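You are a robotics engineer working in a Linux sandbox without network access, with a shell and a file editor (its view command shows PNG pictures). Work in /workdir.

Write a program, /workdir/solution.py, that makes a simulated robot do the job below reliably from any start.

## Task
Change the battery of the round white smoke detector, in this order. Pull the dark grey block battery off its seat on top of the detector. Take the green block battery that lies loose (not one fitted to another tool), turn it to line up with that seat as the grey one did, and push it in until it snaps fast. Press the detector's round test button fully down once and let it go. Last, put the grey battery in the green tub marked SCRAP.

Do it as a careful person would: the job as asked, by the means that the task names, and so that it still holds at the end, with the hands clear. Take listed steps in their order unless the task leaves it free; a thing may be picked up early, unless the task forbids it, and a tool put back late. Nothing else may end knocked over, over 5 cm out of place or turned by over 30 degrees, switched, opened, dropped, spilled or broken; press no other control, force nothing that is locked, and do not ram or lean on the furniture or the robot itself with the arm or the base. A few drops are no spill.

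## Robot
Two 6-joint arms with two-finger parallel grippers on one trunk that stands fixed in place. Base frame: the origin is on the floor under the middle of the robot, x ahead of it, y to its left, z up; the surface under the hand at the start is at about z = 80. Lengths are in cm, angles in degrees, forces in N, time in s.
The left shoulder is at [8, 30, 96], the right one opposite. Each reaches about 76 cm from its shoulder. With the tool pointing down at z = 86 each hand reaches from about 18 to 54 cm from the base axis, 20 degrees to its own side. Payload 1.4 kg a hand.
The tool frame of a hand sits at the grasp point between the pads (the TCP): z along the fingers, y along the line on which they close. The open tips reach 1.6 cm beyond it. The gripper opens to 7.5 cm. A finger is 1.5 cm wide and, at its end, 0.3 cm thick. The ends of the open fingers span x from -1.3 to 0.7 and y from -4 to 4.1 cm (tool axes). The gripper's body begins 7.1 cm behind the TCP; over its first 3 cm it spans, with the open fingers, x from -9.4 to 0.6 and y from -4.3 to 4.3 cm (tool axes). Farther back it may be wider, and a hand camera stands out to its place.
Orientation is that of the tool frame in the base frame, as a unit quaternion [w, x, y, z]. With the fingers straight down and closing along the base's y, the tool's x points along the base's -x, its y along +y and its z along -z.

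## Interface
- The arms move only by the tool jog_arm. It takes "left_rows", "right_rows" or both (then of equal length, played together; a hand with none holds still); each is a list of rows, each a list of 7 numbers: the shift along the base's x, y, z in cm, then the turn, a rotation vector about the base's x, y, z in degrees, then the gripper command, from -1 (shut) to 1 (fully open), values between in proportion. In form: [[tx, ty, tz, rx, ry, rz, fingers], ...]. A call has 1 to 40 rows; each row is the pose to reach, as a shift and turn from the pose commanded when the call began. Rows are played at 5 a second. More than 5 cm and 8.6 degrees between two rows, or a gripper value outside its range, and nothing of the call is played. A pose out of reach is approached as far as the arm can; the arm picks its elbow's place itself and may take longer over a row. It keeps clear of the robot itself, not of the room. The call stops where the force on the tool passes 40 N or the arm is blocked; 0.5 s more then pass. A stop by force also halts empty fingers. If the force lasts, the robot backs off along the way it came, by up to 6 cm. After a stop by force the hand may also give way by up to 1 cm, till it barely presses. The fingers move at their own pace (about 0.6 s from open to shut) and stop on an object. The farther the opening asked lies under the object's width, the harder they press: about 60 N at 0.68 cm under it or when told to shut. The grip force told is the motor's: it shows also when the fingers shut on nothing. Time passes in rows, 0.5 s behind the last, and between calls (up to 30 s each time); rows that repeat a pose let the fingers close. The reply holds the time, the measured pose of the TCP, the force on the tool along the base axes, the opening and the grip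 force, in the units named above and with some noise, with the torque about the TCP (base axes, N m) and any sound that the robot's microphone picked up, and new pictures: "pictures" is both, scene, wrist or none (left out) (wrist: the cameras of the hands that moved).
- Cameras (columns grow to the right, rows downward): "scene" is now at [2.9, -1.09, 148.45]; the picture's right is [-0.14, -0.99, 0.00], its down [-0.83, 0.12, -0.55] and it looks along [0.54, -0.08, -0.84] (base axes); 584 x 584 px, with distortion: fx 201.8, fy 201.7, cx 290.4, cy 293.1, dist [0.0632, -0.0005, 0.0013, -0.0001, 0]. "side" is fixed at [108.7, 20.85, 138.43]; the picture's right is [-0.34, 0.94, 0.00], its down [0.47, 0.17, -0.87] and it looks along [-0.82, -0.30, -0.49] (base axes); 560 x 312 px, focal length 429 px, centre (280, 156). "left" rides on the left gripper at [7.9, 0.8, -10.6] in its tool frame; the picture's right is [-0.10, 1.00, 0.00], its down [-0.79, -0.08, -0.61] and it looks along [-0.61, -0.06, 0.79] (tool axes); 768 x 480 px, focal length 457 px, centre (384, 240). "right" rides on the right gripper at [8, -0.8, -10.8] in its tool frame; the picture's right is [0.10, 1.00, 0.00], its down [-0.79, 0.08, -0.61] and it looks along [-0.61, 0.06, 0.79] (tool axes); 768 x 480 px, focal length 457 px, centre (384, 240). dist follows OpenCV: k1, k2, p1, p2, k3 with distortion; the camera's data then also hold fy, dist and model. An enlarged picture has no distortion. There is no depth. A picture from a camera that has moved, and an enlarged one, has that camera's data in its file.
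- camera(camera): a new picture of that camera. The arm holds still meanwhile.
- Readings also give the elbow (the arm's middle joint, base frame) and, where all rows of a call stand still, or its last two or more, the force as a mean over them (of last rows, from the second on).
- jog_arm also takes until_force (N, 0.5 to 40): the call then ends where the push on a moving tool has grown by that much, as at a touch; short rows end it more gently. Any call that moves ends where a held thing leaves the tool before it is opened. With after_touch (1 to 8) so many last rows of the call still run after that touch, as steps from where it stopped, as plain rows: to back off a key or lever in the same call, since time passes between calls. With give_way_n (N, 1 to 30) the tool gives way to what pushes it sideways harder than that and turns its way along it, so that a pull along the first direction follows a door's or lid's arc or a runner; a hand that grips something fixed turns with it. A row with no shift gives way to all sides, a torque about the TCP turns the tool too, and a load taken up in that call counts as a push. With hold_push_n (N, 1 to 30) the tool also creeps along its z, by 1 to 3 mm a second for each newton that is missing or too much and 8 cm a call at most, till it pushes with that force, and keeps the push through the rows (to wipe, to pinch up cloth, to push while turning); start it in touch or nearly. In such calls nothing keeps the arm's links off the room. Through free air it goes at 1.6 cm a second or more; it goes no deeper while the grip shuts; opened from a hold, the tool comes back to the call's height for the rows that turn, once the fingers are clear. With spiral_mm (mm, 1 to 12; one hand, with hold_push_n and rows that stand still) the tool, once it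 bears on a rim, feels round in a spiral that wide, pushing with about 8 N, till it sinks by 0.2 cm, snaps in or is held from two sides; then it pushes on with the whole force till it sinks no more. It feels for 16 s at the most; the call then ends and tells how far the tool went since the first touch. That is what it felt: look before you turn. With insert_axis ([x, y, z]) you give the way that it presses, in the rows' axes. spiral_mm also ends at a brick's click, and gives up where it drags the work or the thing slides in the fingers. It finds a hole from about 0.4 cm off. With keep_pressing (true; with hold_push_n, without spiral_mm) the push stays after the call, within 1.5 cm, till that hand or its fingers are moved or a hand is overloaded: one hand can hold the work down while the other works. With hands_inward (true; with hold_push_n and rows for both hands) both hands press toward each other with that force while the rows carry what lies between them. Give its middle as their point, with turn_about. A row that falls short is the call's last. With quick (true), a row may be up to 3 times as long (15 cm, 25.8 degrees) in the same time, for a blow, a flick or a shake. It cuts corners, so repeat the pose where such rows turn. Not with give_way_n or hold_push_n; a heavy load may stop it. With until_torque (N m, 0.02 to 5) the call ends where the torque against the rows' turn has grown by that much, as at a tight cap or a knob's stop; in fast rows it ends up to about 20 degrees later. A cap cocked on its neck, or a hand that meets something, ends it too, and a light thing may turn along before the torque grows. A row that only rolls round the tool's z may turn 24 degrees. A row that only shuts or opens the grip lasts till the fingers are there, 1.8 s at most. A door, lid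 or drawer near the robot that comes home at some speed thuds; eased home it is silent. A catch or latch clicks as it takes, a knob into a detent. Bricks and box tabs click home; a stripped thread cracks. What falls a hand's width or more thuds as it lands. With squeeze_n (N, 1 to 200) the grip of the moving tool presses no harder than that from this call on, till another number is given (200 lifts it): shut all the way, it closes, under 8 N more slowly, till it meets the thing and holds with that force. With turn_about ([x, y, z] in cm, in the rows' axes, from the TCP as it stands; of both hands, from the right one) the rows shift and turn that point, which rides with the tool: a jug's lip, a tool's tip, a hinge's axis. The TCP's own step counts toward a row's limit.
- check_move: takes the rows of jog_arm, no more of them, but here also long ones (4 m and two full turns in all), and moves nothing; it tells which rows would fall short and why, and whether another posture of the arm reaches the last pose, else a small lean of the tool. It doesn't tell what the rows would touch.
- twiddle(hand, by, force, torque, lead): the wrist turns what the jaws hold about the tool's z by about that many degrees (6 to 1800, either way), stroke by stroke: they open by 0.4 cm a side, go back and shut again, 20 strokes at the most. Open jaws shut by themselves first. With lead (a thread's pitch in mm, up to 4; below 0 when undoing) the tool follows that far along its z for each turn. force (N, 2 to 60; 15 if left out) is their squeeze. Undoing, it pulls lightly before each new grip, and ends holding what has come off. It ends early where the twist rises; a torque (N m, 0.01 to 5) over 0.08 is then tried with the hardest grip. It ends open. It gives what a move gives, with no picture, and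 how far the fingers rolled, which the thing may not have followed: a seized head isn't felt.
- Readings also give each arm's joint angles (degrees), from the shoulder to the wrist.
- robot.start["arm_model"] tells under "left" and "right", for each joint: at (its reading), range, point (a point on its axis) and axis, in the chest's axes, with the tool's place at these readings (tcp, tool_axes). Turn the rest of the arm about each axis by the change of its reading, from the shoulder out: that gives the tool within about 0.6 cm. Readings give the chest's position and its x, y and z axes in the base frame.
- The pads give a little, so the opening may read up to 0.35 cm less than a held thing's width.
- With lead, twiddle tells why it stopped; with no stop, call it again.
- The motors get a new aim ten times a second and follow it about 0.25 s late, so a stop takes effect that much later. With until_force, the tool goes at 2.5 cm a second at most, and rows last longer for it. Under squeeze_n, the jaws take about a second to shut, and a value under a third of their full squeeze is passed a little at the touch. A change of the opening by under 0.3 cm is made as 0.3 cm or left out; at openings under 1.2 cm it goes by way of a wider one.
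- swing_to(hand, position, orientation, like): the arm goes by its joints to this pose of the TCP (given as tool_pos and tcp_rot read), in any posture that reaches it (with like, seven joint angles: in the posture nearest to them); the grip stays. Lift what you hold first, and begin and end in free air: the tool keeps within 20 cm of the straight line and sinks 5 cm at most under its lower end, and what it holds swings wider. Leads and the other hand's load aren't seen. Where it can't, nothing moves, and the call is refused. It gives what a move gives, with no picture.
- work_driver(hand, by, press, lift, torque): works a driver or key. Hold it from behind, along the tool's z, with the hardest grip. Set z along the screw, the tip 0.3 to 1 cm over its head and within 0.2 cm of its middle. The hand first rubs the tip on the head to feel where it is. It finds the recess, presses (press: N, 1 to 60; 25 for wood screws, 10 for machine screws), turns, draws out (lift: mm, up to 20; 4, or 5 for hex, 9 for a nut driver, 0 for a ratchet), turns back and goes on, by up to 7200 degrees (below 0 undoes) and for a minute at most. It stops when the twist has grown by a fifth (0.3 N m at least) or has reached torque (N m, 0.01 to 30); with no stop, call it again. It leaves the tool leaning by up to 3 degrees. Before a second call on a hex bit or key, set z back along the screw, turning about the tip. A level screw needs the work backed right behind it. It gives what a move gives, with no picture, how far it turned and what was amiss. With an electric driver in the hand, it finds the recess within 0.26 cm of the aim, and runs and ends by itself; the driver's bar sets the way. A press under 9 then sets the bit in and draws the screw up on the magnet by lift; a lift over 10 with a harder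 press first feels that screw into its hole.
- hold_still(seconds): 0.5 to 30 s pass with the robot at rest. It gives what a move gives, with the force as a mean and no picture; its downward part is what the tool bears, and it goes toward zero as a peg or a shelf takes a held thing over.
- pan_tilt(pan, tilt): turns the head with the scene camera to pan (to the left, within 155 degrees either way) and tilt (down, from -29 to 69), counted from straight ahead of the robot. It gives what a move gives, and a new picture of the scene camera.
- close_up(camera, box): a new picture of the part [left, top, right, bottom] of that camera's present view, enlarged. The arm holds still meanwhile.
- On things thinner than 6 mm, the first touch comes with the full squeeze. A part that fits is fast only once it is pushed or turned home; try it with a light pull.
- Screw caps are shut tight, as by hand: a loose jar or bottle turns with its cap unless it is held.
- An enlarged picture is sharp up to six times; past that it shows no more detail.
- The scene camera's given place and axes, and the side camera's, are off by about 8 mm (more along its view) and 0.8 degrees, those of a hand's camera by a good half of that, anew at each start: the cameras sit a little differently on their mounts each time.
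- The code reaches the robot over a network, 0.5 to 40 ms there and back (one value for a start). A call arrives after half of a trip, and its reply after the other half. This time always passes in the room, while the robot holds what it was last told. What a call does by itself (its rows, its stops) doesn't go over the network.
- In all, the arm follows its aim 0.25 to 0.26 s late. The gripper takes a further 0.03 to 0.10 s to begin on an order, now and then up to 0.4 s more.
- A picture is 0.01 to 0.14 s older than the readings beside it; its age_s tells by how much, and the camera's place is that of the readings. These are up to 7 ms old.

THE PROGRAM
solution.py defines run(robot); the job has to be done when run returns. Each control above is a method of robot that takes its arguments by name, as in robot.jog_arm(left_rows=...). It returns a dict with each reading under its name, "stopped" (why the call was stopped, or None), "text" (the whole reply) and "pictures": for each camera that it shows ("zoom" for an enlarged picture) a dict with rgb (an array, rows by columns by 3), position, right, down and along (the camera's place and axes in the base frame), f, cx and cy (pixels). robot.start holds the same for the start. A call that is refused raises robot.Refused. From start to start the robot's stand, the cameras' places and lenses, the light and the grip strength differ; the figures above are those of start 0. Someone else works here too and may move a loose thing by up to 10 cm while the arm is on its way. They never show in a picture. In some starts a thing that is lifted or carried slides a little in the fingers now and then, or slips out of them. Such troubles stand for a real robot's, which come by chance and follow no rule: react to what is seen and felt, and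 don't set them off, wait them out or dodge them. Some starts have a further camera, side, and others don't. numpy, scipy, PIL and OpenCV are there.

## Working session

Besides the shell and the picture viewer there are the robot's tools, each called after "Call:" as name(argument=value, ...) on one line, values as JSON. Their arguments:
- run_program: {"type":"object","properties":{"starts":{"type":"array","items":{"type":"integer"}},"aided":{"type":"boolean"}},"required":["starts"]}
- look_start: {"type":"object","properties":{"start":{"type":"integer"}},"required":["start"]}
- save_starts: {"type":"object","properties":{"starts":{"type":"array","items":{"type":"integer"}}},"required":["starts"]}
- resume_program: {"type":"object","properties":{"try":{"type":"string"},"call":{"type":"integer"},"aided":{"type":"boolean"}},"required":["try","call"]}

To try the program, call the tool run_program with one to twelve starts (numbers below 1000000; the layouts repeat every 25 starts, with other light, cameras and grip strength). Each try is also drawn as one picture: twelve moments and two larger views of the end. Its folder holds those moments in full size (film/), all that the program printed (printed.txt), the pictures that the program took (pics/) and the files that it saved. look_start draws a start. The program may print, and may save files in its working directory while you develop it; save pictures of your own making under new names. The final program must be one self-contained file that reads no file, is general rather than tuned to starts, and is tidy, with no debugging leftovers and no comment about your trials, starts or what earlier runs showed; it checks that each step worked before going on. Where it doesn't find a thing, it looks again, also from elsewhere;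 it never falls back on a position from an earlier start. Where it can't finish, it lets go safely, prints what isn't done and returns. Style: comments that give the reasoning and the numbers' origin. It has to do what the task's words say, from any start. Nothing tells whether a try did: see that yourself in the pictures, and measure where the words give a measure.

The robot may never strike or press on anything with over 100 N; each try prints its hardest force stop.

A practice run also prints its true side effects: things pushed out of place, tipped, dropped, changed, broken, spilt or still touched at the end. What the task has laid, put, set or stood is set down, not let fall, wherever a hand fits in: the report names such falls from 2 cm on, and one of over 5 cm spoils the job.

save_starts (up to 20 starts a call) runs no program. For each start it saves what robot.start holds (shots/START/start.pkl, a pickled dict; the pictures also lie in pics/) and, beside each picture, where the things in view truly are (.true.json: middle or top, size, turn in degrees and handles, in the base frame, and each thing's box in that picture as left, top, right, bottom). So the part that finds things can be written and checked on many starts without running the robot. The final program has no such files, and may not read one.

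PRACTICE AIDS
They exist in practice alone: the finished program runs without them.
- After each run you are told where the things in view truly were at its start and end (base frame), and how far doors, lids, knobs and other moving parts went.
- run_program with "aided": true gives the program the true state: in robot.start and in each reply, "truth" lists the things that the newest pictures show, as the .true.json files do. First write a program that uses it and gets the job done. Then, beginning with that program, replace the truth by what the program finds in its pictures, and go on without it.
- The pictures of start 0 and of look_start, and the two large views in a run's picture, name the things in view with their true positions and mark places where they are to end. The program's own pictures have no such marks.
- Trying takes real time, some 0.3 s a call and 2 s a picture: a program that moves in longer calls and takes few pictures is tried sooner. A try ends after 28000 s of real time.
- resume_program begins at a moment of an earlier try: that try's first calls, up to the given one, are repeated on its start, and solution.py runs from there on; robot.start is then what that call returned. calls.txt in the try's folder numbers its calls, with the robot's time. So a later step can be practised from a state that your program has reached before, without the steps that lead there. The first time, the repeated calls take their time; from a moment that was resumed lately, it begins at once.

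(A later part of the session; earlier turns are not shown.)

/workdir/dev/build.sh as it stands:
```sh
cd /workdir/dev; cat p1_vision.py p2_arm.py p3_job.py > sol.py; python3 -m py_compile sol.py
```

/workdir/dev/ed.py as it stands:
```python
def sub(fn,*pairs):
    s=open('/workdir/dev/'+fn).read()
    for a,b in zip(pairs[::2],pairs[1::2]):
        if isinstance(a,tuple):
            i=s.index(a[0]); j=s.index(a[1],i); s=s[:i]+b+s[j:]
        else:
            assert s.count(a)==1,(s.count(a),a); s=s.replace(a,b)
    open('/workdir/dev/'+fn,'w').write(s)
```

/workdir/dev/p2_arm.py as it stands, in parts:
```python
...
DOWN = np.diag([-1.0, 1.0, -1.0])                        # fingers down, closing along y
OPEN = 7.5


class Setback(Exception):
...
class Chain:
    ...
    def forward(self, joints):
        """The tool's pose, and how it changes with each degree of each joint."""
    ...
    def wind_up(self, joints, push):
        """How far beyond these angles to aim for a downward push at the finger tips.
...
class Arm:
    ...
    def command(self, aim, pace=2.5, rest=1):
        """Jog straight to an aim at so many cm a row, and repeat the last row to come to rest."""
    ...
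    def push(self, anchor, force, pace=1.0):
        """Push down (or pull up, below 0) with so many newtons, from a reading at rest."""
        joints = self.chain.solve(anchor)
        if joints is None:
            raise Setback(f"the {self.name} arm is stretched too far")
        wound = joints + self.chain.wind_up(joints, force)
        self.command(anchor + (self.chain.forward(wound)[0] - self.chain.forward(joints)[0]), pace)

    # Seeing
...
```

```bash
cd /workdir/dev; python3 - <<'E'
from ed import sub
sub('p2_arm.py',
'''        wound = joints + self.chain.wind_up(joints, force)
        self.command(anchor + (self.chain.forward(wound)[0] - self.chain.forward(joints)[0]), pace)
''',
'''        wind, rest = self.chain.wind_up(joints, force), self.chain.forward(joints)[0]
        stretch = np.linalg.norm(self.chain.forward(joints + wind)[0].p - rest.p)
        wind *= STRETCH / max(stretch, STRETCH)
        self.command(anchor + (self.chain.forward(joints + wind)[0] - rest), pace)
''',
'''OPEN = 7.5
''','''OPEN = 7.5
STRETCH = 11.0        # an arm that is 12 cm off its aim counts as blocked, and lets off
''')
E
sh build.sh
```

```text
(no output)
```

Call:
run_program(starts=[0,3,4,7,8,9,10,11,12], aided=true)

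```text
start 0: the program ran to its end; ended at 141 s after 113 calls; force stops 0; side effects: none; picture: runs/022_start0/film.png
truly, at the start (base frame, cm): smoke detector middle [50.0, 10.0, 81.5], turned 0.0 degrees; smoke detector test button middle [50.0, 7.8, 83.4], slid to -0.0 (shut 0.0, open 0.4); grey block battery middle [50.0, 12.0, 83.9], turned 0.0 degrees; green offcut tub middle [52.0, -18.0, 83.5], turned -90.0 degrees; green block battery middle [50.0, 23.0, 80.8], turned 0.0 degrees; pipe offcut middle [49.2, -21.0, 81.1], turned -81.0 degrees; pipe offcut middle [52.2, -20.9, 81.1], turned -63.0 degrees; pipe offcut middle [49.2, -14.0, 81.1], turned -90.0 degrees; pipe offcut middle [52.2, -13.9, 81.1], turned -72.0 degrees; pipe offcut middle [55.2, -13.9, 81.1], turned -54.0 degrees; oak moulding middle [67.0, -39.0, 84.0], turned -90.0 degrees; fixing batten middle [68.0, 37.0, 82.2], turned -90.0 degrees; skirting sample middle [67.5, -16.0, 85.9], turned -90.0 degrees; stud offcut middle [68.0, 12.0, 83.1], turned -90.0 degrees; claw hammer middle [80.8, 31.3, 81.6], turned -90.0 degrees; dowel joint block middle [81.0, -20.0, 82.0], turned -90.0 degrees
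truly, at the end (base frame, cm): smoke detector middle [48.9, 10.7, 81.5], turned -2.0 degrees; smoke detector test button middle [48.9, 8.5, 83.4], slid to -0.0 (shut 0.0, open 0.4); grey block battery middle [54.8, -18.5, 81.2], turned 0.0 degrees; green offcut tub middle [52.0, -18.0, 83.5], turned -90.0 degrees; pipe offcut middle [49.2, -21.0, 81.1], turned -81.0 degrees; pipe offcut middle [52.2, -20.9, 81.1], turned -63.0 degrees; green block battery middle [49.0, 12.7, 83.9], turned -2.0 degrees; pipe offcut middle [49.2, -14.0, 81.1], turned -90.0 degrees; pipe offcut middle [52.2, -13.9, 81.1], turned -72.0 degrees; pipe offcut middle [55.2, -13.9, 81.1], turned -54.0 degrees; oak moulding middle [67.0, -39.0, 84.0], turned -90.0 degrees; fixing batten middle [68.0, 37.0, 82.2], turned -90.0 degrees; sunk screw head middle [68.0, 27.0, 84.4], turned to -0.0 degrees (shut 0.0, open 360.0); skirting sample middle [67.5, -16.0, 85.9], turned -90.0 degrees
truly, parts that move: smoke detector test button slides from 0 (shut) to 4 (open) mm: -0 at the start, -0 to 4 on the way, -0 at the end; glue gun switch turns from -8 (shut) to 8 (open) degrees: -8 at the start, -8 to -8 on the way, -8 at the end; middle screw head turns from 0 (shut) to 360 (open) degrees: -0 at the start, -0 to -0 on the way, -0 at the end; left screw head turns from 0 (shut) to 360 (open) degrees: -0 at the start, -0 to -0 on the way, -0 at the end; sunk screw head turns from 0 (shut) to 360 (open) degrees: -0 at the start, -0 to -0 on the way, -0 at the end; middle screw slides from 0 (shut) to 22 (open) mm: -0 at the start, -0 to -0 on the way, -0 at the end; left screw slides from 0 (shut) to 22 (open) mm: -0 at the start, -0 to -0 on the way, -0 at the end; proud nail slides from 0 (shut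) to 16 (open) mm: 0 at the start, 0 to 0 on the way, 0 at the end
done: pull off the grey battery
done: snap in the green battery
done: press the test button
done: put the grey battery in the tub

start 3: the program ran to its end; ended at 190 s after 166 calls; force stops 0; side effects: none; picture: runs/022_start3/film.png
truly, at the start (base frame, cm): smoke detector middle [50.0, 5.0, 81.5], turned 0.0 degrees; smoke detector test button middle [50.0, 2.8, 83.4], slid to -0.0 (shut 0.0, open 0.4); grey block battery middle [50.0, 7.0, 83.9], turned 0.0 degrees; green offcut tub middle [52.0, -23.0, 83.5], turned -90.0 degrees; pipe offcut middle [49.2, -26.0, 81.1], turned -81.0 degrees; pipe offcut middle [52.2, -25.9, 81.1], turned -63.0 degrees; pipe offcut middle [49.2, -19.0, 81.1], turned -90.0 degrees; green block battery middle [50.0, 18.0, 80.8], turned 0.0 degrees; pipe offcut middle [52.2, -18.9, 81.1], turned -72.0 degrees; pipe offcut middle [55.2, -18.9, 81.1], turned -54.0 degrees; fixing batten middle [68.0, 32.0, 82.2], turned -90.0 degrees; skirting sample middle [67.5, -21.0, 85.9], turned -90.0 degrees; oak moulding middle [67.0, -44.0, 84.0], turned -90.0 degrees; stud offcut middle [68.0, 7.0, 83.1], turned -90.0 degrees; claw hammer middle [80.8, 26.3, 81.6], turned -90.0 degrees; fluted dowel middle [81.0, -25.0, 85.2], slid to 0.0 (shut 0.0, open 2.5)
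truly, at the end (base frame, cm): smoke detector middle [48.5, 5.8, 81.5], turned 2.0 degrees; smoke detector test button middle [48.6, 3.6, 83.4], slid to -0.0 (shut 0.0, open 0.4); grey block battery middle [55.3, -23.8, 81.2], turned 0.0 degrees; green offcut tub middle [52.0, -23.0, 83.5], turned -90.0 degrees; pipe offcut middle [49.2, -26.0, 81.1], turned -81.0 degrees; pipe offcut middle [52.2, -25.9, 81.1], turned -63.0 degrees; pipe offcut middle [49.2, -19.0, 81.1], turned -90.0 degrees; pipe offcut middle [52.2, -18.9, 81.1], turned -72.0 degrees; pipe offcut middle [55.2, -18.9, 81.1], turned -54.0 degrees; green block battery middle [48.5, 7.8, 83.9], turned 1.0 degrees; oak moulding middle [67.0, -44.0, 84.0], turned -90.0 degrees; fixing batten middle [68.0, 32.0, 82.2], turned -90.0 degrees; sunk screw head middle [68.0, 22.0, 84.4], turned to -0.0 degrees (shut 0.0, open 360.0); skirting sample middle [67.5, -21.0, 85.9], turned -90.0 degrees
truly, parts that move: smoke detector test button slides from 0 (shut) to 4 (open) mm: -0 at the start, -0 to 4 on the way, -0 at the end; fluted dowel slides from 0 (shut) to 25 (open) mm: 0 at the start, 0 to 0 on the way, 0 at the end; left screw head turns from 0 (shut) to 360 (open) degrees: -0 at the start, -0 to -0 on the way, -0 at the end; middle screw head turns from 0 (shut) to 360 (open) degrees: -0 at the start, -0 to -0 on the way, -0 at the end; sunk screw head turns from 0 (shut) to 360 (open) degrees: -0 at the start, -0 to -0 on the way, -0 at the end; middle screw slides from 0 (shut) to 22 (open) mm: -0 at the start, -0 to -0 on the way, -0 at the end; proud nail slides from 0 (shut) to 16 (open) mm: 0 at the start, 0 to 0 on the way, 0 at the end; left screw slides from 0 (shut) to 22 (open)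 mm: -0 at the start, -0 to -0 on the way, -0 at the end
done: pull off the grey battery
done: snap in the green battery
done: press the test button
done: put the grey battery in the tub

start 4: the program ran to its end; ended at 81 s after 100 calls; force stops 0; side effects: none; picture: runs/022_start4/film.png
truly, at the start (base frame, cm): smoke detector middle [50.0, 10.0, 81.5], turned 0.0 degrees; smoke detector test button middle [50.0, 7.8, 83.4], slid to -0.0 (shut 0.0, open 0.4); grey block battery middle [50.0, 12.0, 83.9], turned 0.0 degrees; green offcut tub middle [52.0, -18.0, 83.5], turned -90.0 degrees; green block battery middle [50.0, 23.0, 80.8], turned 0.0 degrees; pipe offcut middle [49.2, -21.0, 81.1], turned -81.0 degrees; pipe offcut middle [52.2, -20.9, 81.1], turned -63.0 degrees; pipe offcut middle [49.2, -14.0, 81.1], turned -90.0 degrees; pipe offcut middle [52.2, -13.9, 81.1], turned -72.0 degrees; pipe offcut middle [55.2, -13.9, 81.1], turned -54.0 degrees; oak moulding middle [67.0, -39.0, 84.0], turned -90.0 degrees; fixing batten middle [68.0, 37.0, 82.2], turned -90.0 degrees; skirting sample middle [67.5, -16.0, 85.9], turned -90.0 degrees; stud offcut middle [68.0, 12.0, 83.1], turned -90.0 degrees; claw hammer middle [80.8, 31.3, 81.6], turned -90.0 degrees; glue gun trigger middle [74.1, -55.4, 88.5], slid to -0.0 (shut 0.0, open 1.2)
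truly, at the end (base frame, cm): smoke detector middle [50.0, 10.0, 81.5], turned 0.0 degrees; smoke detector test button middle [50.0, 7.8, 83.4], slid to -0.0 (shut 0.0, open 0.4); grey block battery middle [50.0, 12.0, 83.9], turned 0.0 degrees; green offcut tub middle [52.0, -18.0, 83.5], turned -90.0 degrees; green block battery middle [50.0, 23.0, 80.8], turned 0.0 degrees; pipe offcut middle [49.2, -21.0, 81.1], turned -81.0 degrees; pipe offcut middle [52.2, -20.9, 81.1], turned -63.0 degrees; pipe offcut middle [49.2, -14.0, 81.1], turned -90.0 degrees; pipe offcut middle [52.2, -13.9, 81.1], turned -72.0 degrees; oak moulding middle [67.0, -39.0, 84.0], turned -90.0 degrees; fixing batten middle [68.0, 37.0, 82.2], turned -90.0 degrees; pipe offcut middle [55.2, -13.9, 81.1], turned -54.0 degrees
truly, parts that move: smoke detector test button slides from 0 (shut) to 4 (open) mm: -0 at the start, -0 to -0 on the way, -0 at the end; glue gun trigger slides from 0 (shut) to 12 (open) mm: -0 at the start, -0 to -0 on the way, -0 at the end; glue gun switch turns from -8 (shut) to 8 (open) degrees: -8 at the start, -8 to -8 on the way, -8 at the end; middle screw head turns from 0 (shut) to 360 (open) degrees: -0 at the start, -0 to -0 on the way, -0 at the end; left screw head turns from 0 (shut) to 360 (open) degrees: -0 at the start, -0 to -0 on the way, -0 at the end; sunk screw head turns from 0 (shut) to 360 (open) degrees: -0 at the start, -0 to -0 on the way, -0 at the end; middle screw slides from 0 (shut) to 22 (open) mm: -0 at the start, -0 to -0 on the way, -0 at the end; proud nail slides from 0 (shut) to 16 (open) mm: 0 at the start, 0 to 0 on the way, 0 at the end
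setback: the smoke detector is not to be seen
setback: the smoke detector is not to be seen
setback: the smoke detector is not to be seen
NOT DONE: pull off the grey battery
NOT DONE: snap in the green battery
NOT DONE: press the test button
NOT DONE: put the grey battery in the tub

start 7: the program ran to its end; ended at 107 s after 94 calls; force stops 0; side effects: new cell is still touched; picture: runs/022_start7/film.png
truly, at the start (base frame, cm): smoke detector middle [50.0, 5.0, 81.5], turned 0.0 degrees; smoke detector test button middle [50.0, 2.8, 83.4], slid to -0.0 (shut 0.0, open 0.4); grey block battery middle [50.0, 7.0, 83.9], turned 0.0 degrees; green offcut tub middle [52.0, -23.0, 83.5], turned -90.0 degrees; pipe offcut middle [49.2, -26.0, 81.1], turned -81.0 degrees; pipe offcut middle [52.2, -25.9, 81.1], turned -63.0 degrees; pipe offcut middle [49.2, -19.0, 81.1], turned -90.0 degrees; green block battery middle [50.0, 18.0, 80.8], turned 0.0 degrees; pipe offcut middle [52.2, -18.9, 81.1], turned -72.0 degrees; pipe offcut middle [55.2, -18.9, 81.1], turned -54.0 degrees; fixing batten middle [68.0, 32.0, 82.2], turned -90.0 degrees; skirting sample middle [67.5, -21.0, 85.9], turned -90.0 degrees; oak moulding middle [67.0, -44.0, 84.0], turned -90.0 degrees; stud offcut middle [68.0, 7.0, 83.1], turned -90.0 degrees; claw hammer middle [80.8, 26.3, 81.6], turned -90.0 degrees; dowel joint block middle [81.0, -25.0, 82.0], turned -90.0 degrees
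truly, at the end (base frame, cm): smoke detector middle [50.0, 5.1, 81.5], turned 0.0 degrees; smoke detector test button middle [50.0, 2.9, 83.4], slid to -0.0 (shut 0.0, open 0.4); grey block battery middle [49.1, -4.5, 80.8], turned 0.0 degrees; green offcut tub middle [52.0, -23.0, 83.5], turned -90.0 degrees; green block battery middle [33.4, 37.4, 97.7], turned 8.0 degrees; pipe offcut middle [49.2, -26.0, 81.1], turned -81.0 degrees; pipe offcut middle [52.2, -25.9, 81.1], turned -63.0 degrees; pipe offcut middle [49.2, -19.0, 81.1], turned -90.0 degrees; pipe offcut middle [52.2, -18.9, 81.1], turned -72.0 degrees; pipe offcut middle [55.2, -18.9, 81.1], turned -54.0 degrees; oak moulding middle [67.0, -44.0, 84.0], turned -90.0 degrees; middle screw head middle [68.0, 32.0, 86.6], turned to -0.0 degrees (shut 0.0, open 360.0); left screw middle [68.0, 42.0, 85.3], slid to -0.0 (shut 0.0, open 2.2); middle screw middle [68.0, 32.0, 85.3], slid to -0.0 (shut 0.0, open 2.2); fixing batten middle [68.0, 32.0, 82.2], turned -90.0 degrees; sunk screw head middle [68.0, 22.0, 84.4], turned to -0.0 degrees (shut 0.0, open 360.0)
truly, parts that move: smoke detector test button slides from 0 (shut) to 4 (open) mm: -0 at the start, -0 to -0 on the way, -0 at the end; left screw head turns from 0 (shut) to 360 (open) degrees: -0 at the start, -0 to -0 on the way, -0 at the end; middle screw head turns from 0 (shut) to 360 (open) degrees: -0 at the start, -0 to -0 on the way, -0 at the end; sunk screw head turns from 0 (shut) to 360 (open) degrees: -0 at the start, -0 to -0 on the way, -0 at the end; middle screw slides from 0 (shut) to 22 (open) mm: -0 at the start, -0 to -0 on the way, -0 at the end; proud nail slides from 0 (shut) to 16 (open) mm: 0 at the start, 0 to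 0 on the way, 0 at the end; left screw slides from 0 (shut) to 22 (open) mm: -0 at the start, -0 to -0 on the way, -0 at the end
done: pull off the grey battery
setback: the fingers did not close properly on the green battery
setback: the green battery is not where it was
setback: the fingers did not close properly on the green battery
NOT DONE: snap in the green battery
NOT DONE: press the test button
NOT DONE: put the grey battery in the tub

start 8: the program ran to its end; ended at 174 s after 151 calls; force stops 0; side effects: none; picture: runs/022_start8/film.png
truly, at the start (base frame, cm): smoke detector middle [50.0, 10.0, 81.5], turned 0.0 degrees; smoke detector test button middle [50.0, 7.8, 83.4], slid to -0.0 (shut 0.0, open 0.4); grey block battery middle [50.0, 12.0, 83.9], turned 0.0 degrees; green offcut tub middle [52.0, -18.0, 83.5], turned -90.0 degrees; green block battery middle [50.0, 23.0, 80.8], turned 0.0 degrees; pipe offcut middle [49.2, -21.0, 81.1], turned -81.0 degrees; pipe offcut middle [52.2, -20.9, 81.1], turned -63.0 degrees; pipe offcut middle [49.2, -14.0, 81.1], turned -90.0 degrees; pipe offcut middle [52.2, -13.9, 81.1], turned -72.0 degrees; pipe offcut middle [55.2, -13.9, 81.1], turned -54.0 degrees; oak moulding middle [67.0, -39.0, 84.0], turned -90.0 degrees; fixing batten middle [68.0, 37.0, 82.2], turned -90.0 degrees; skirting sample middle [67.5, -16.0, 85.9], turned -90.0 degrees; stud offcut middle [68.0, 12.0, 83.1], turned -90.0 degrees; claw hammer middle [80.8, 31.3, 81.6], turned -90.0 degrees; dowel joint block middle [81.0, -20.0, 82.0], turned -90.0 degrees
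truly, at the end (base frame, cm): smoke detector middle [50.1, 10.1, 81.5], turned -7.0 degrees; smoke detector test button middle [49.8, 7.9, 83.4], slid to -0.0 (shut 0.0, open 0.4); grey block battery middle [54.9, -17.9, 81.2], turned 4.0 degrees; green offcut tub middle [52.0, -18.0, 83.5], turned -90.0 degrees; pipe offcut middle [49.2, -21.0, 81.1], turned -81.0 degrees; pipe offcut middle [52.5, -20.8, 81.1], turned -63.0 degrees; pipe offcut middle [49.2, -14.0, 81.1], turned -90.0 degrees; pipe offcut middle [52.2, -13.9, 81.1], turned -72.0 degrees; pipe offcut middle [55.2, -13.9, 81.1], turned -54.0 degrees; green block battery middle [50.3, 12.0, 83.9], turned -6.0 degrees; oak moulding middle [67.0, -39.0, 84.0], turned -90.0 degrees; fixing batten middle [68.0, 37.0, 82.2], turned -90.0 degrees; sunk screw head middle [68.0, 27.0, 84.4], turned to -0.0 degrees (shut 0.0, open 360.0)
truly, parts that move: smoke detector test button slides from 0 (shut) to 4 (open) mm: -0 at the start, -0 to 4 on the way, -0 at the end; glue gun switch turns from -8 (shut) to 8 (open) degrees: -8 at the start, -8 to -8 on the way, -8 at the end; middle screw head turns from 0 (shut) to 360 (open) degrees: -0 at the start, -0 to -0 on the way, -0 at the end; left screw head turns from 0 (shut) to 360 (open) degrees: -0 at the start, -0 to -0 on the way, -0 at the end; sunk screw head turns from 0 (shut) to 360 (open) degrees: -0 at the start, -0 to -0 on the way, -0 at the end; middle screw slides from 0 (shut) to 22 (open) mm: -0 at the start, -0 to -0 on the way, -0 at the end; proud nail slides from 0 (shut) to 16 (open) mm: 0 at the start, 0 to 0 on the way, 0 at the end; fluted dowel slides from 0 (shut) to 25 (open) mm: 0 at the start, 0 to 0 on the way, 0 at the end
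done: pull off the grey battery
done: snap in the green battery
done: press the test button
done: put the grey battery in the tub

start 9: the program ran to its end; ended at 157 s after 137 calls; force stops 0; side effects: none; picture: runs/022_start9/film.png
truly, at the start (base frame, cm): smoke detector middle [50.0, 0.0, 81.5], turned 0.0 degrees; smoke detector test button middle [50.0, -2.2, 83.4], slid to -0.0 (shut 0.0, open 0.4); grey block battery middle [50.0, 2.0, 83.9], turned 0.0 degrees; green offcut tub middle [52.0, -28.0, 83.5], turned -90.0 degrees; pipe offcut middle [49.2, -31.0, 81.1], turned -81.0 degrees; pipe offcut middle [49.2, -24.0, 81.1], turned -90.0 degrees; pipe offcut middle [52.2, -30.9, 81.1], turned -63.0 degrees; pipe offcut middle [52.2, -23.9, 81.1], turned -72.0 degrees; pipe offcut middle [55.2, -23.9, 81.1], turned -54.0 degrees; green block battery middle [50.0, 13.0, 80.8], turned 0.0 degrees; fixing batten middle [68.0, 27.0, 82.2], turned -90.0 degrees; skirting sample middle [67.5, -26.0, 85.9], turned -90.0 degrees; oak moulding middle [67.0, -49.0, 84.0], turned -90.0 degrees; stud offcut middle [68.0, 2.0, 83.1], turned -90.0 degrees; fluted dowel middle [81.0, -30.0, 85.2], slid to 0.0 (shut 0.0, open 2.5); dowel joint block middle [81.0, -30.0, 82.0], turned -90.0 degrees
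truly, at the end (base frame, cm): smoke detector middle [49.9, 0.2, 81.5], turned 1.0 degrees; smoke detector test button middle [49.9, -2.0, 83.4], slid to -0.0 (shut 0.0, open 0.4); grey block battery middle [55.6, -28.8, 81.2], turned -1.0 degrees; green offcut tub middle [52.0, -28.0, 83.5], turned -90.0 degrees; pipe offcut middle [49.2, -31.0, 81.2], turned -81.0 degrees; pipe offcut middle [52.2, -30.9, 81.2], turned -63.0 degrees; pipe offcut middle [49.2, -24.0, 81.2], turned -90.0 degrees; pipe offcut middle [52.2, -24.0, 81.2], turned -72.0 degrees; pipe offcut middle [55.2, -23.9, 81.1], turned -54.0 degrees; oak moulding middle [67.0, -49.0, 84.0], turned -90.0 degrees; skirting sample middle [67.5, -26.0, 85.9], turned -90.0 degrees; fixing batten middle [68.0, 27.0, 82.2], turned -90.0 degrees
truly, parts that move: smoke detector test button slides from 0 (shut) to 4 (open) mm: -0 at the start, -0 to 4 on the way, -0 at the end; fluted dowel slides from 0 (shut) to 25 (open) mm: 0 at the start, 0 to 0 on the way, 0 at the end; left screw head turns from 0 (shut) to 360 (open) degrees: -0 at the start, -0 to -0 on the way, -0 at the end; middle screw head turns from 0 (shut) to 360 (open) degrees: -0 at the start, -0 to -0 on the way, -0 at the end; sunk screw head turns from 0 (shut) to 360 (open) degrees: -0 at the start, -0 to -0 on the way, -0 at the end; middle screw slides from 0 (shut) to 22 (open) mm: -0 at the start, -0 to -0 on the way, -0 at the end; proud nail slides from 0 (shut) to 16 (open) mm: 0 at the start, 0 to 0 on the way, 0 at the end; left screw slides from 0 (shut) to 22 (open) mm: -0 at the start, -0 to -0 on the way, -0 at the end
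done: pull off the grey battery
done: snap in the green battery
setback: the left arm does not reach that far
done: press the test button
done: put the grey battery in the tub

start 10: the program ran to its end; ended at 182 s after 158 calls; force stops 0; side effects: none; picture: runs/022_start10/film.png
truly, at the start (base frame, cm): smoke detector middle [45.0, 5.0, 81.5], turned 0.0 degrees; smoke detector test button middle [45.0, 2.8, 83.4], slid to -0.0 (shut 0.0, open 0.4); grey block battery middle [45.0, 7.0, 83.9], turned 0.0 degrees; green offcut tub middle [47.0, -23.0, 83.5], turned -90.0 degrees; green block battery middle [45.0, 18.0, 80.8], turned 0.0 degrees; pipe offcut middle [44.2, -26.0, 81.1], turned -81.0 degrees; pipe offcut middle [47.2, -25.9, 81.1], turned -63.0 degrees; pipe offcut middle [44.2, -19.0, 81.1], turned -90.0 degrees; pipe offcut middle [47.2, -18.9, 81.1], turned -72.0 degrees; pipe offcut middle [50.2, -18.9, 81.1], turned -54.0 degrees; fixing batten middle [63.0, 32.0, 82.2], turned -90.0 degrees; stud offcut middle [63.0, 7.0, 83.1], turned -90.0 degrees; skirting sample middle [62.5, -21.0, 85.9], turned -90.0 degrees; oak moulding middle [62.0, -44.0, 84.0], turned -90.0 degrees; claw hammer middle [75.8, 26.3, 81.6], turned -90.0 degrees; drill driver chuck middle [78.7, 41.0, 100.7], turned to -0.0 degrees (shut 0.0, open 360.0)
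truly, at the end (base frame, cm): smoke detector middle [44.2, 5.7, 81.5], turned -1.0 degrees; smoke detector test button middle [44.1, 3.5, 83.4], slid to -0.0 (shut 0.0, open 0.4); grey block battery middle [49.8, -23.5, 81.2], turned 2.0 degrees; green offcut tub middle [47.1, -23.0, 83.5], turned -90.0 degrees; pipe offcut middle [44.3, -26.0, 81.1], turned -81.0 degrees; pipe offcut middle [47.2, -26.0, 81.2], turned -58.0 degrees; pipe offcut middle [44.3, -19.0, 81.1], turned -90.0 degrees; pipe offcut middle [47.2, -18.9, 81.1], turned -72.0 degrees; pipe offcut middle [50.2, -18.9, 81.1], turned -54.0 degrees; fixing batten middle [63.0, 32.0, 82.2], turned -90.0 degrees; oak moulding middle [62.0, -44.0, 84.0], turned -90.0 degrees; green block battery middle [44.3, 7.7, 83.9], turned -2.0 degrees; sunk screw head middle [63.0, 22.0, 84.4], turned to -0.0 degrees (shut 0.0, open 360.0); skirting sample middle [62.5, -21.0, 85.9], turned -90.0 degrees
truly, parts that move: smoke detector test button slides from 0 (shut) to 4 (open) mm: -0 at the start, -0 to 4 on the way, -0 at the end; drill driver chuck turns from 0 (shut) to 360 (open) degrees: -0 at the start, -0 to -0 on the way, -0 at the end; glue gun trigger slides from 0 (shut) to 12 (open) mm: -0 at the start, -0 to -0 on the way, -0 at the end; glue gun switch turns from -8 (shut) to 8 (open) degrees: -8 at the start, -8 to -8 on the way, -8 at the end; left screw head turns from 0 (shut) to 360 (open) degrees: -0 at the start, -0 to -0 on the way, -0 at the end; middle screw head turns from 0 (shut) to 360 (open) degrees: -0 at the start, -0 to -0 on the way, -0 at the end; sunk screw head turns from 0 (shut) to 360 (open) degrees: -0 at the start, -0 to -0 on the way, -0 at the end; middle screw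 slides from 0 (shut) to 22 (open) mm: -0 at the start, -0 to -0 on the way, -0 at the end
setback: the grey battery slipped out of the left hand
setback: the grey battery is not where it was
done: pull off the grey battery
done: snap in the green battery
done: press the test button
done: put the grey battery in the tub

start 11: the program ran to its end; ended at 155 s after 128 calls; force stops 0; side effects: none; picture: runs/022_start11/film.png
truly, at the start (base frame, cm): smoke detector middle [50.0, 5.0, 81.5], turned 0.0 degrees; smoke detector test button middle [50.0, 2.8, 83.4], slid to -0.0 (shut 0.0, open 0.4); grey block battery middle [50.0, 7.0, 83.9], turned 0.0 degrees; green offcut tub middle [52.0, -23.0, 83.5], turned -90.0 degrees; pipe offcut middle [49.2, -26.0, 81.1], turned -81.0 degrees; pipe offcut middle [52.2, -25.9, 81.1], turned -63.0 degrees; pipe offcut middle [49.2, -19.0, 81.1], turned -90.0 degrees; green block battery middle [50.0, 18.0, 80.8], turned 0.0 degrees; pipe offcut middle [52.2, -18.9, 81.1], turned -72.0 degrees; pipe offcut middle [55.2, -18.9, 81.1], turned -54.0 degrees; fixing batten middle [68.0, 32.0, 82.2], turned -90.0 degrees; skirting sample middle [67.5, -21.0, 85.9], turned -90.0 degrees; oak moulding middle [67.0, -44.0, 84.0], turned -90.0 degrees; stud offcut middle [68.0, 7.0, 83.1], turned -90.0 degrees; claw hammer middle [80.8, 26.3, 81.6], turned -90.0 degrees; fluted dowel middle [81.0, -25.0, 85.2], slid to 0.0 (shut 0.0, open 2.5)
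truly, at the end (base frame, cm): smoke detector middle [48.7, 5.8, 81.5], turned -1.0 degrees; smoke detector test button middle [48.6, 3.6, 83.4], slid to -0.0 (shut 0.0, open 0.4); grey block battery middle [54.6, -23.4, 81.2], turned 2.0 degrees; green offcut tub middle [52.0, -23.0, 83.5], turned -90.0 degrees; pipe offcut middle [49.2, -26.0, 81.1], turned -81.0 degrees; pipe offcut middle [51.8, -26.1, 81.1], turned -63.0 degrees; pipe offcut middle [49.2, -19.0, 81.1], turned -90.0 degrees; pipe offcut middle [52.2, -18.9, 81.1], turned -72.0 degrees; pipe offcut middle [55.2, -18.9, 81.1], turned -54.0 degrees; oak moulding middle [67.0, -44.0, 84.0], turned -90.0 degrees; fixing batten middle [68.0, 32.0, 82.2], turned -90.0 degrees; green block battery middle [48.8, 7.8, 83.9], turned -1.0 degrees; sunk screw head middle [68.0, 22.0, 84.4], turned to -0.0 degrees (shut 0.0, open 360.0); skirting sample middle [67.5, -21.0, 85.9], turned -90.0 degrees
truly, parts that move: smoke detector test button slides from 0 (shut) to 4 (open) mm: -0 at the start, -0 to 4 on the way, -0 at the end; fluted dowel slides from 0 (shut) to 25 (open) mm: 0 at the start, 0 to 0 on the way, 0 at the end; left screw head turns from 0 (shut) to 360 (open) degrees: -0 at the start, -0 to -0 on the way, -0 at the end; middle screw head turns from 0 (shut) to 360 (open) degrees: -0 at the start, -0 to -0 on the way, -0 at the end; sunk screw head turns from 0 (shut) to 360 (open) degrees: -0 at the start, -0 to -0 on the way, -0 at the end; middle screw slides from 0 (shut) to 22 (open) mm: -0 at the start, -0 to -0 on the way, -0 at the end; proud nail slides from 0 (shut) to 16 (open) mm: 0 at the start, 0 to 0 on the way, 0 at the end; left screw slides from 0 (shut) to 22 (open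) mm: -0 at the start, -0 to -0 on the way, -0 at the end
done: pull off the grey battery
done: snap in the green battery
done: press the test button
done: put the grey battery in the tub

start 12: the program ran to its end; ended at 148 s after 124 calls; force stops 0; side effects: none; picture: runs/022_start12/film.png
truly, at the start (base frame, cm): smoke detector middle [50.0, 10.0, 81.5], turned 0.0 degrees; smoke detector test button middle [50.0, 7.8, 83.4], slid to -0.0 (shut 0.0, open 0.4); grey block battery middle [50.0, 12.0, 83.9], turned 0.0 degrees; green offcut tub middle [52.0, -18.0, 83.5], turned -90.0 degrees; pipe offcut middle [49.2, -21.0, 81.1], turned -81.0 degrees; green block battery middle [50.0, 23.0, 80.8], turned 0.0 degrees; pipe offcut middle [52.2, -20.9, 81.1], turned -63.0 degrees; pipe offcut middle [49.2, -14.0, 81.1], turned -90.0 degrees; pipe offcut middle [52.2, -13.9, 81.1], turned -72.0 degrees; pipe offcut middle [55.2, -13.9, 81.1], turned -54.0 degrees; oak moulding middle [67.0, -39.0, 84.0], turned -90.0 degrees; fixing batten middle [68.0, 37.0, 82.2], turned -90.0 degrees; skirting sample middle [67.5, -16.0, 85.9], turned -90.0 degrees; stud offcut middle [68.0, 12.0, 83.1], turned -90.0 degrees; claw hammer middle [80.8, 31.3, 81.6], turned -90.0 degrees; fluted dowel middle [81.0, -20.0, 85.2], slid to 0.0 (shut 0.0, open 2.5)
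truly, at the end (base frame, cm): smoke detector middle [49.4, 10.4, 81.5], turned 0.0 degrees; smoke detector test button middle [49.3, 8.2, 83.4], slid to -0.0 (shut 0.0, open 0.4); grey block battery middle [55.2, -18.4, 81.2], turned -1.0 degrees; green offcut tub middle [52.0, -17.9, 83.5], turned -90.0 degrees; pipe offcut middle [49.2, -20.9, 81.2], turned -81.0 degrees; pipe offcut middle [52.2, -20.8, 81.2], turned -63.0 degrees; pipe offcut middle [49.2, -13.9, 81.2], turned -90.0 degrees; green block battery middle [49.4, 12.4, 83.9], turned -1.0 degrees; pipe offcut middle [52.2, -13.8, 81.2], turned -72.0 degrees; oak moulding middle [67.0, -39.0, 84.0], turned -90.0 degrees; fixing batten middle [68.0, 37.0, 82.2], turned -90.0 degrees; pipe offcut middle [55.2, -13.8, 81.1], turned -54.0 degrees; sunk screw head middle [68.0, 27.0, 84.4], turned to -0.0 degrees (shut 0.0, open 360.0); glue gun trigger middle [74.1, -55.4, 88.5], slid to -0.0 (shut 0.0, open 1.2); glue gun switch middle [75.0, -57.0, 94.9], turned to -8.0 degrees (shut -8.0, open 8.0); skirting sample middle [67.5, -16.0, 85.9], turned -90.0 degrees
truly, parts that move: smoke detector test button slides from 0 (shut) to 4 (open) mm: -0 at the start, -0 to 4 on the way, -0 at the end; fluted dowel slides from 0 (shut) to 25 (open) mm: 0 at the start, 0 to 0 on the way, 0 at the end; glue gun switch turns from -8 (shut) to 8 (open) degrees: -8 at the start, -8 to -8 on the way, -8 at the end; middle screw head turns from 0 (shut) to 360 (open) degrees: -0 at the start, -0 to -0 on the way, -0 at the end; left screw head turns from 0 (shut) to 360 (open) degrees: -0 at the start, -0 to -0 on the way, -0 at the end; sunk screw head turns from 0 (shut) to 360 (open) degrees: -0 at the start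, -0 to -0 on the way, -0 at the end; middle screw slides from 0 (shut) to 22 (open) mm: -0 at the start, -0 to -0 on the way, -0 at the end; proud nail slides from 0 (shut) to 16 (open) mm: 0 at the start, 0 to 0 on the way, 0 at the end
done: pull off the grey battery
done: snap in the green battery
done: press the test button
done: put the grey battery in the tub
```

```bash
cd /workdir; cut -c1-200 runs/022_start4/log.txt | head -30; echo; sed -n '/fit_new/,$p' runs/022_start7/log.txt | cut -c1-200 | head -50
```

```text
[0 t0]   mount left 1.00 [-0.1   0.09 -0.06] [ 0.2 -0.3 -0.6]
[0 t0]   mount right 0.98 [-0.24 -0.02  0.51] [0.2 0.  0.1]
[0 t0] let_go []
[2 t2] survey ['the smoke detector', 'the scrap tub', 'the grey battery', 'the green battery']
[9 t9]   above smoke detector 0.52 [49.03 10.16 80.  ] [  0.    0.  136.4] | true [50.0, 10.0, 81.5] y0.0 t0 o001
[10 t9]   above smoke detector 0.35 [ 50.23 -16.52  80.  ] [  -0.    -0.  -118.6] | true [50.0, 10.0, 81.5] y0.0 t0 o002
[11 t9]   above smoke detector 0.36 [ 29.33 -20.5   80.  ] [  0.    0.  -53.2] | true [50.0, 10.0, 81.5] y0.0 t0 o003
[12 t9]   above smoke detector 0.38 [ 29.35 -14.18  80.  ] [  0.    0.  -45.1] | true [50.0, 10.0, 81.5] y0.0 t0 o004
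[13 t9]   above smoke detector 0.32 [ 29.32 -25.4   80.  ] [  0.    0.  148.7] | true [50.0, 10.0, 81.5] y0.0 t0 o005
[14 t9]   above smoke detector 0.35 [ 32.65 -28.93  80.  ] [  -0.    -0.  -105.1] | true [50.0, 10.0, 81.5] y0.0 t0 o006
[19 t16]   above smoke detector 0.51 [49.03 10.52 80.  ] [  0.    0.  136.6] | true [50.0, 10.0, 81.5] y0.0 t0 o007
[20 t16]   above smoke detector 0.34 [ 50.48 -16.32  80.  ] [  0.    0.  -57.1] | true [50.0, 10.0, 81.5] y0.0 t0 o008
[21 t16]   above smoke detector 0.30 [ 32.5  -21.25  80.  ] [  -0.    -0.  -121.1] | true [50.0, 10.0, 81.5] y0.0 t0 o009
[22 t16]   above smoke detector 0.34 [ 29.31 -13.07  80.  ] [  0.    0.  -26.1] | true [50.0, 10.0, 81.5] y0.0 t0 o010
[23 t16]   above smoke detector 0.37 [29.38 -9.73 80.  ] [  0.    0.  -75.4] | true [50.0, 10.0, 81.5] y0.0 t0 o011
[24 t16]   above smoke detector 0.31 [ 51.05 -12.23  80.  ] [  0.    0.  -87.1] | true [50.0, 10.0, 81.5] y0.0 t0 o012
[29 t24]   above smoke detector 0.43 [49.06  9.74 80.  ] [  0.    0.  135.3] | true [50.0, 10.0, 81.5] y0.0 t0 o013
[30 t24]   above smoke detector 0.37 [ 50.17 -16.69  80.  ] [  -0.    -0.  -102.7] | true [50.0, 10.0, 81.5] y0.0 t0 o014
[31 t24]   above smoke detector 0.41 [ 31.4  -23.59  80.  ] [  -0.    -0.  -117.7] | true [50.0, 10.0, 81.5] y0.0 t0 o015
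[32 t24]   above smoke detector 0.39 [ 31.77 -15.68  80.  ] [  0.    0.  -51.3] | true [50.0, 10.0, 81.5] y0.0 t0 o016
[33 t24]   above smoke detector 0.37 [ 49.55 -15.81  80.  ] [  -0.    -0.  -110.9] | true [50.0, 10.0, 81.5] y0.0 t0 o017
[34 t24]   above smoke detector 0.40 [ 31.81 -15.67  80.  ] [  -0.    -0.  -109.2] | true [50.0, 10.0, 81.5] y0.0 t0 o018
[34 t24] >> setback: the smoke detector is not to be seen
[34 t24] let_go []
[36 t29] survey ['the smoke detector', 'the scrap tub', 'the grey battery', 'the green battery']
[41 t33]   above smoke detector 0.50 [48.98 10.17 80.  ] [  0.    0.  136.6] | true [50.0, 10.0, 81.5] y0.0 t0 o019
[42 t33]   above smoke detector 0.36 [ 50.72 -17.05  80.  ] [  0.    0.  -62.2] | true [50.0, 10.0, 81.5] y0.0 t0 o020
[43 t33]   above smoke detector 0.37 [ 29.3  -20.54  80.  ] [  0.    0.  -53.5] | true [50.0, 10.0, 81.5] y0.0 t0 o021
[44 t33]   above smoke detector 0.38 [ 29.33 -14.17  80.  ] [  0.   0. -75.] | true [50.0, 10.0, 81.5] y0.0 t0 o022
[45 t33]   above smoke detector 0.36 [ 32.35 -25.57  80.  ] [  -0.    -0.  -161.6] | true [50.0, 10.0, 81.5] y0.0 t0 o023

[53 t66] fit_new []
[53 t66] pick ['left', 'the green battery', 25, False]
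[57 t70]   mount left 0.99 [-0.07 -0.38 -0.06] [0.8 0.1 1.1]
[57 t70]   locate green battery 0.59/1.00 [48.71 19.15 82.6 ] [88.8  1.4  1.3] d [-0.2  0.6  1.3 -1.2  0.1 -1.3] | true [50.0, 18.0, 80.8] y0.0 t0 o009
[58 t71]    settle l [0.2, 1.5] [48.15 19.06 85.44] err [-0.15 -0.07 -0.13 -0.1   0.58  0.02] F [0.2, -1.1, 1.9] w 4.01
[59 t71]   locate green battery 0.52/1.00 [48.83 19.55 82.46] [89.8  1.2  1.3] d [ 0.1  0.4 -0.1 -0.2 -0.1 -0.2] | true [50.0, 18.0, 80.8] y0.0 t0 o010
[60 t73]    settle l [0.12] [48.44 19.46 83.12] err [ 0.03 -0.07 -0.11 -0.26 -0.13 -0.19] F [1.7, -0.3, 1.5] w 4.01
[61 t74]    fingers l [0.0] [48.46 19.5  83.11] err  F [0.1, -0.5, 2.9] w 2.48
[61 t74] >> setback: the fingers did not close properly on the green battery
[61 t74] let_go []
[64 t78]    fingers l [4.0] [48.47 19.49 83.16] err  F [0.0, -0.5, 0.2] w 3.98
[64 t78] survey ['the smoke detector', 'the scrap tub', 'the grey battery', 'the green battery']
[68 t82]   above smoke detector 0.94 [49.83  5.72 80.  ] [0.  0.  0.7] | true [50.0, 5.1, 81.5] y0.0 t0 o011
[69 t82]   above scrap tub 0.81 [ 52.17 -21.79  83.5 ] [0.  0.  0.6] | true [52.0, -23.0, 83.5] y-90.0 t0 o012
[70 t82]   above grey battery 0.95 [49.05 -3.67 80.85] [0.  0.  0.9] | true [49.1, -4.5, 80.8] y0.0 t0 o013
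[71 t82]   above green battery 0.80 [48.91 18.45 81.3 ] [90.   2.9  2.9] | true [50.0, 17.9, 80.8] y1.0 t0 o014
[71 t82] fit_new []
[71 t82] pick ['left', 'the green battery', 25, False]
[74 t86]   mount left 0.99 [-0.07 -0.38 -0.06] [0.8 0.1 1.1]
[74 t86]   locate green battery 0.62/1.00 [48.76 19.14 82.66] [88.6  2.3  2.2] d [-0.2  0.7  1.4 -1.4  0.  -0.7] | true [50.0, 17.9, 80.8] y1.0 t0 o015
[75 t87]    settle l [0.2, 1.5] [48.34 19.01 85.6 ] err [-0.01 -0.11 -0.03 -0.09  0.41 -0.1 ] F [-1.0, -0.5, 1.9] w 3.98
[76 t87]   locate green battery 0.49/1.00 [48.81 19.44 82.54] [89.8  2.2  2.3] d [ 0.   0.3 -0.1 -0.2 -0.1 -0.1] | true [50.0, 17.9, 80.8] y1.0 t0 o016
[76 t87] >> setback: the green battery is not where it was
[76 t87] let_go []
[78 t89] survey ['the smoke detector', 'the scrap tub', 'the grey battery', 'the green battery']
[82 t93]   above smoke detector 0.95 [49.83  5.72 80.  ] [0.  0.  0.8] | true [50.0, 5.1, 81.5] y0.0 t0 o017
[83 t93]   above scrap tub 0.81 [ 52.17 -21.78  83.5 ] [0.  0.  0.6] | true [52.0, -23.0, 83.5] y-90.0 t0 o018
[84 t93]   above grey battery 0.99 [49.06 -3.68 80.85] [0.  0.  1.2] | true [49.1, -4.5, 80.8] y0.0 t0 o019
[85 t93]   above green battery 0.80 [48.91 18.45 81.3 ] [90.   2.8  2.8] | true [50.0, 17.9, 80.8] y1.0 t0 o020
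[85 t93] fit_new []
[85 t93] pick ['left', 'the green battery', 25, False]
[88 t98]   mount left 0.99 [-0.07 -0.38 -0.06] [0.8 0.1 1.1]
[88 t98]   locate green battery 0.80/1.00 [49.2  19.71 80.97] [89.2  2.7  1. ] d [ 0.3  1.3 -0.3 -0.8  1.1 -1.2] | true [50.0, 17.9, 80.8] y1.0 t0 o021
[89 t99]    settle l [0.2, 1.5] [48.8  19.61 83.84] err [ 0.02 -0.07 -0.1   0.01 -0.05  0.01] F [1.4, -1.0, 1.7] w 3.98
[90 t99]   locate green battery 0.78/1.00 [49.21 19.27 80.91] [90.4  2.   0.9] d [ 0.  -0.4 -0.1  0.4  0.7 -0.5] | true [50.0, 17.9, 80.8] y1.0 t0 o022
[91 t101]    settle l [0.12] [48.78 19.26 81.9 ] err [-0.01  0.01  0.22 -0.26  0.21  0.11] F [1.5, -0.1, 3.0] w 3.98
[92 t102]    fingers l [0.0] [48.79 19.29 81.88] err  F [-0.4, 1.0, 3.3] w 2.52
[92 t102] >> setback: the fingers did not close properly on the green battery
[94 t107] >> NOT DONE: snap in the green battery
[94 t107] >> NOT DONE: press the test button
[94 t107] >> NOT DONE: put the grey battery in the tub
[94 t107] END real 306 {'jog_arm': 242, 'njog_arm': 68, 'pan_tilt': 4, 'npan_tilt': 1, 'close_up': 34, 'nclose_up': 15, 'camera': 17, 'ncamera': 10}
```

View /workdir/runs/022_start4/o001.jpg

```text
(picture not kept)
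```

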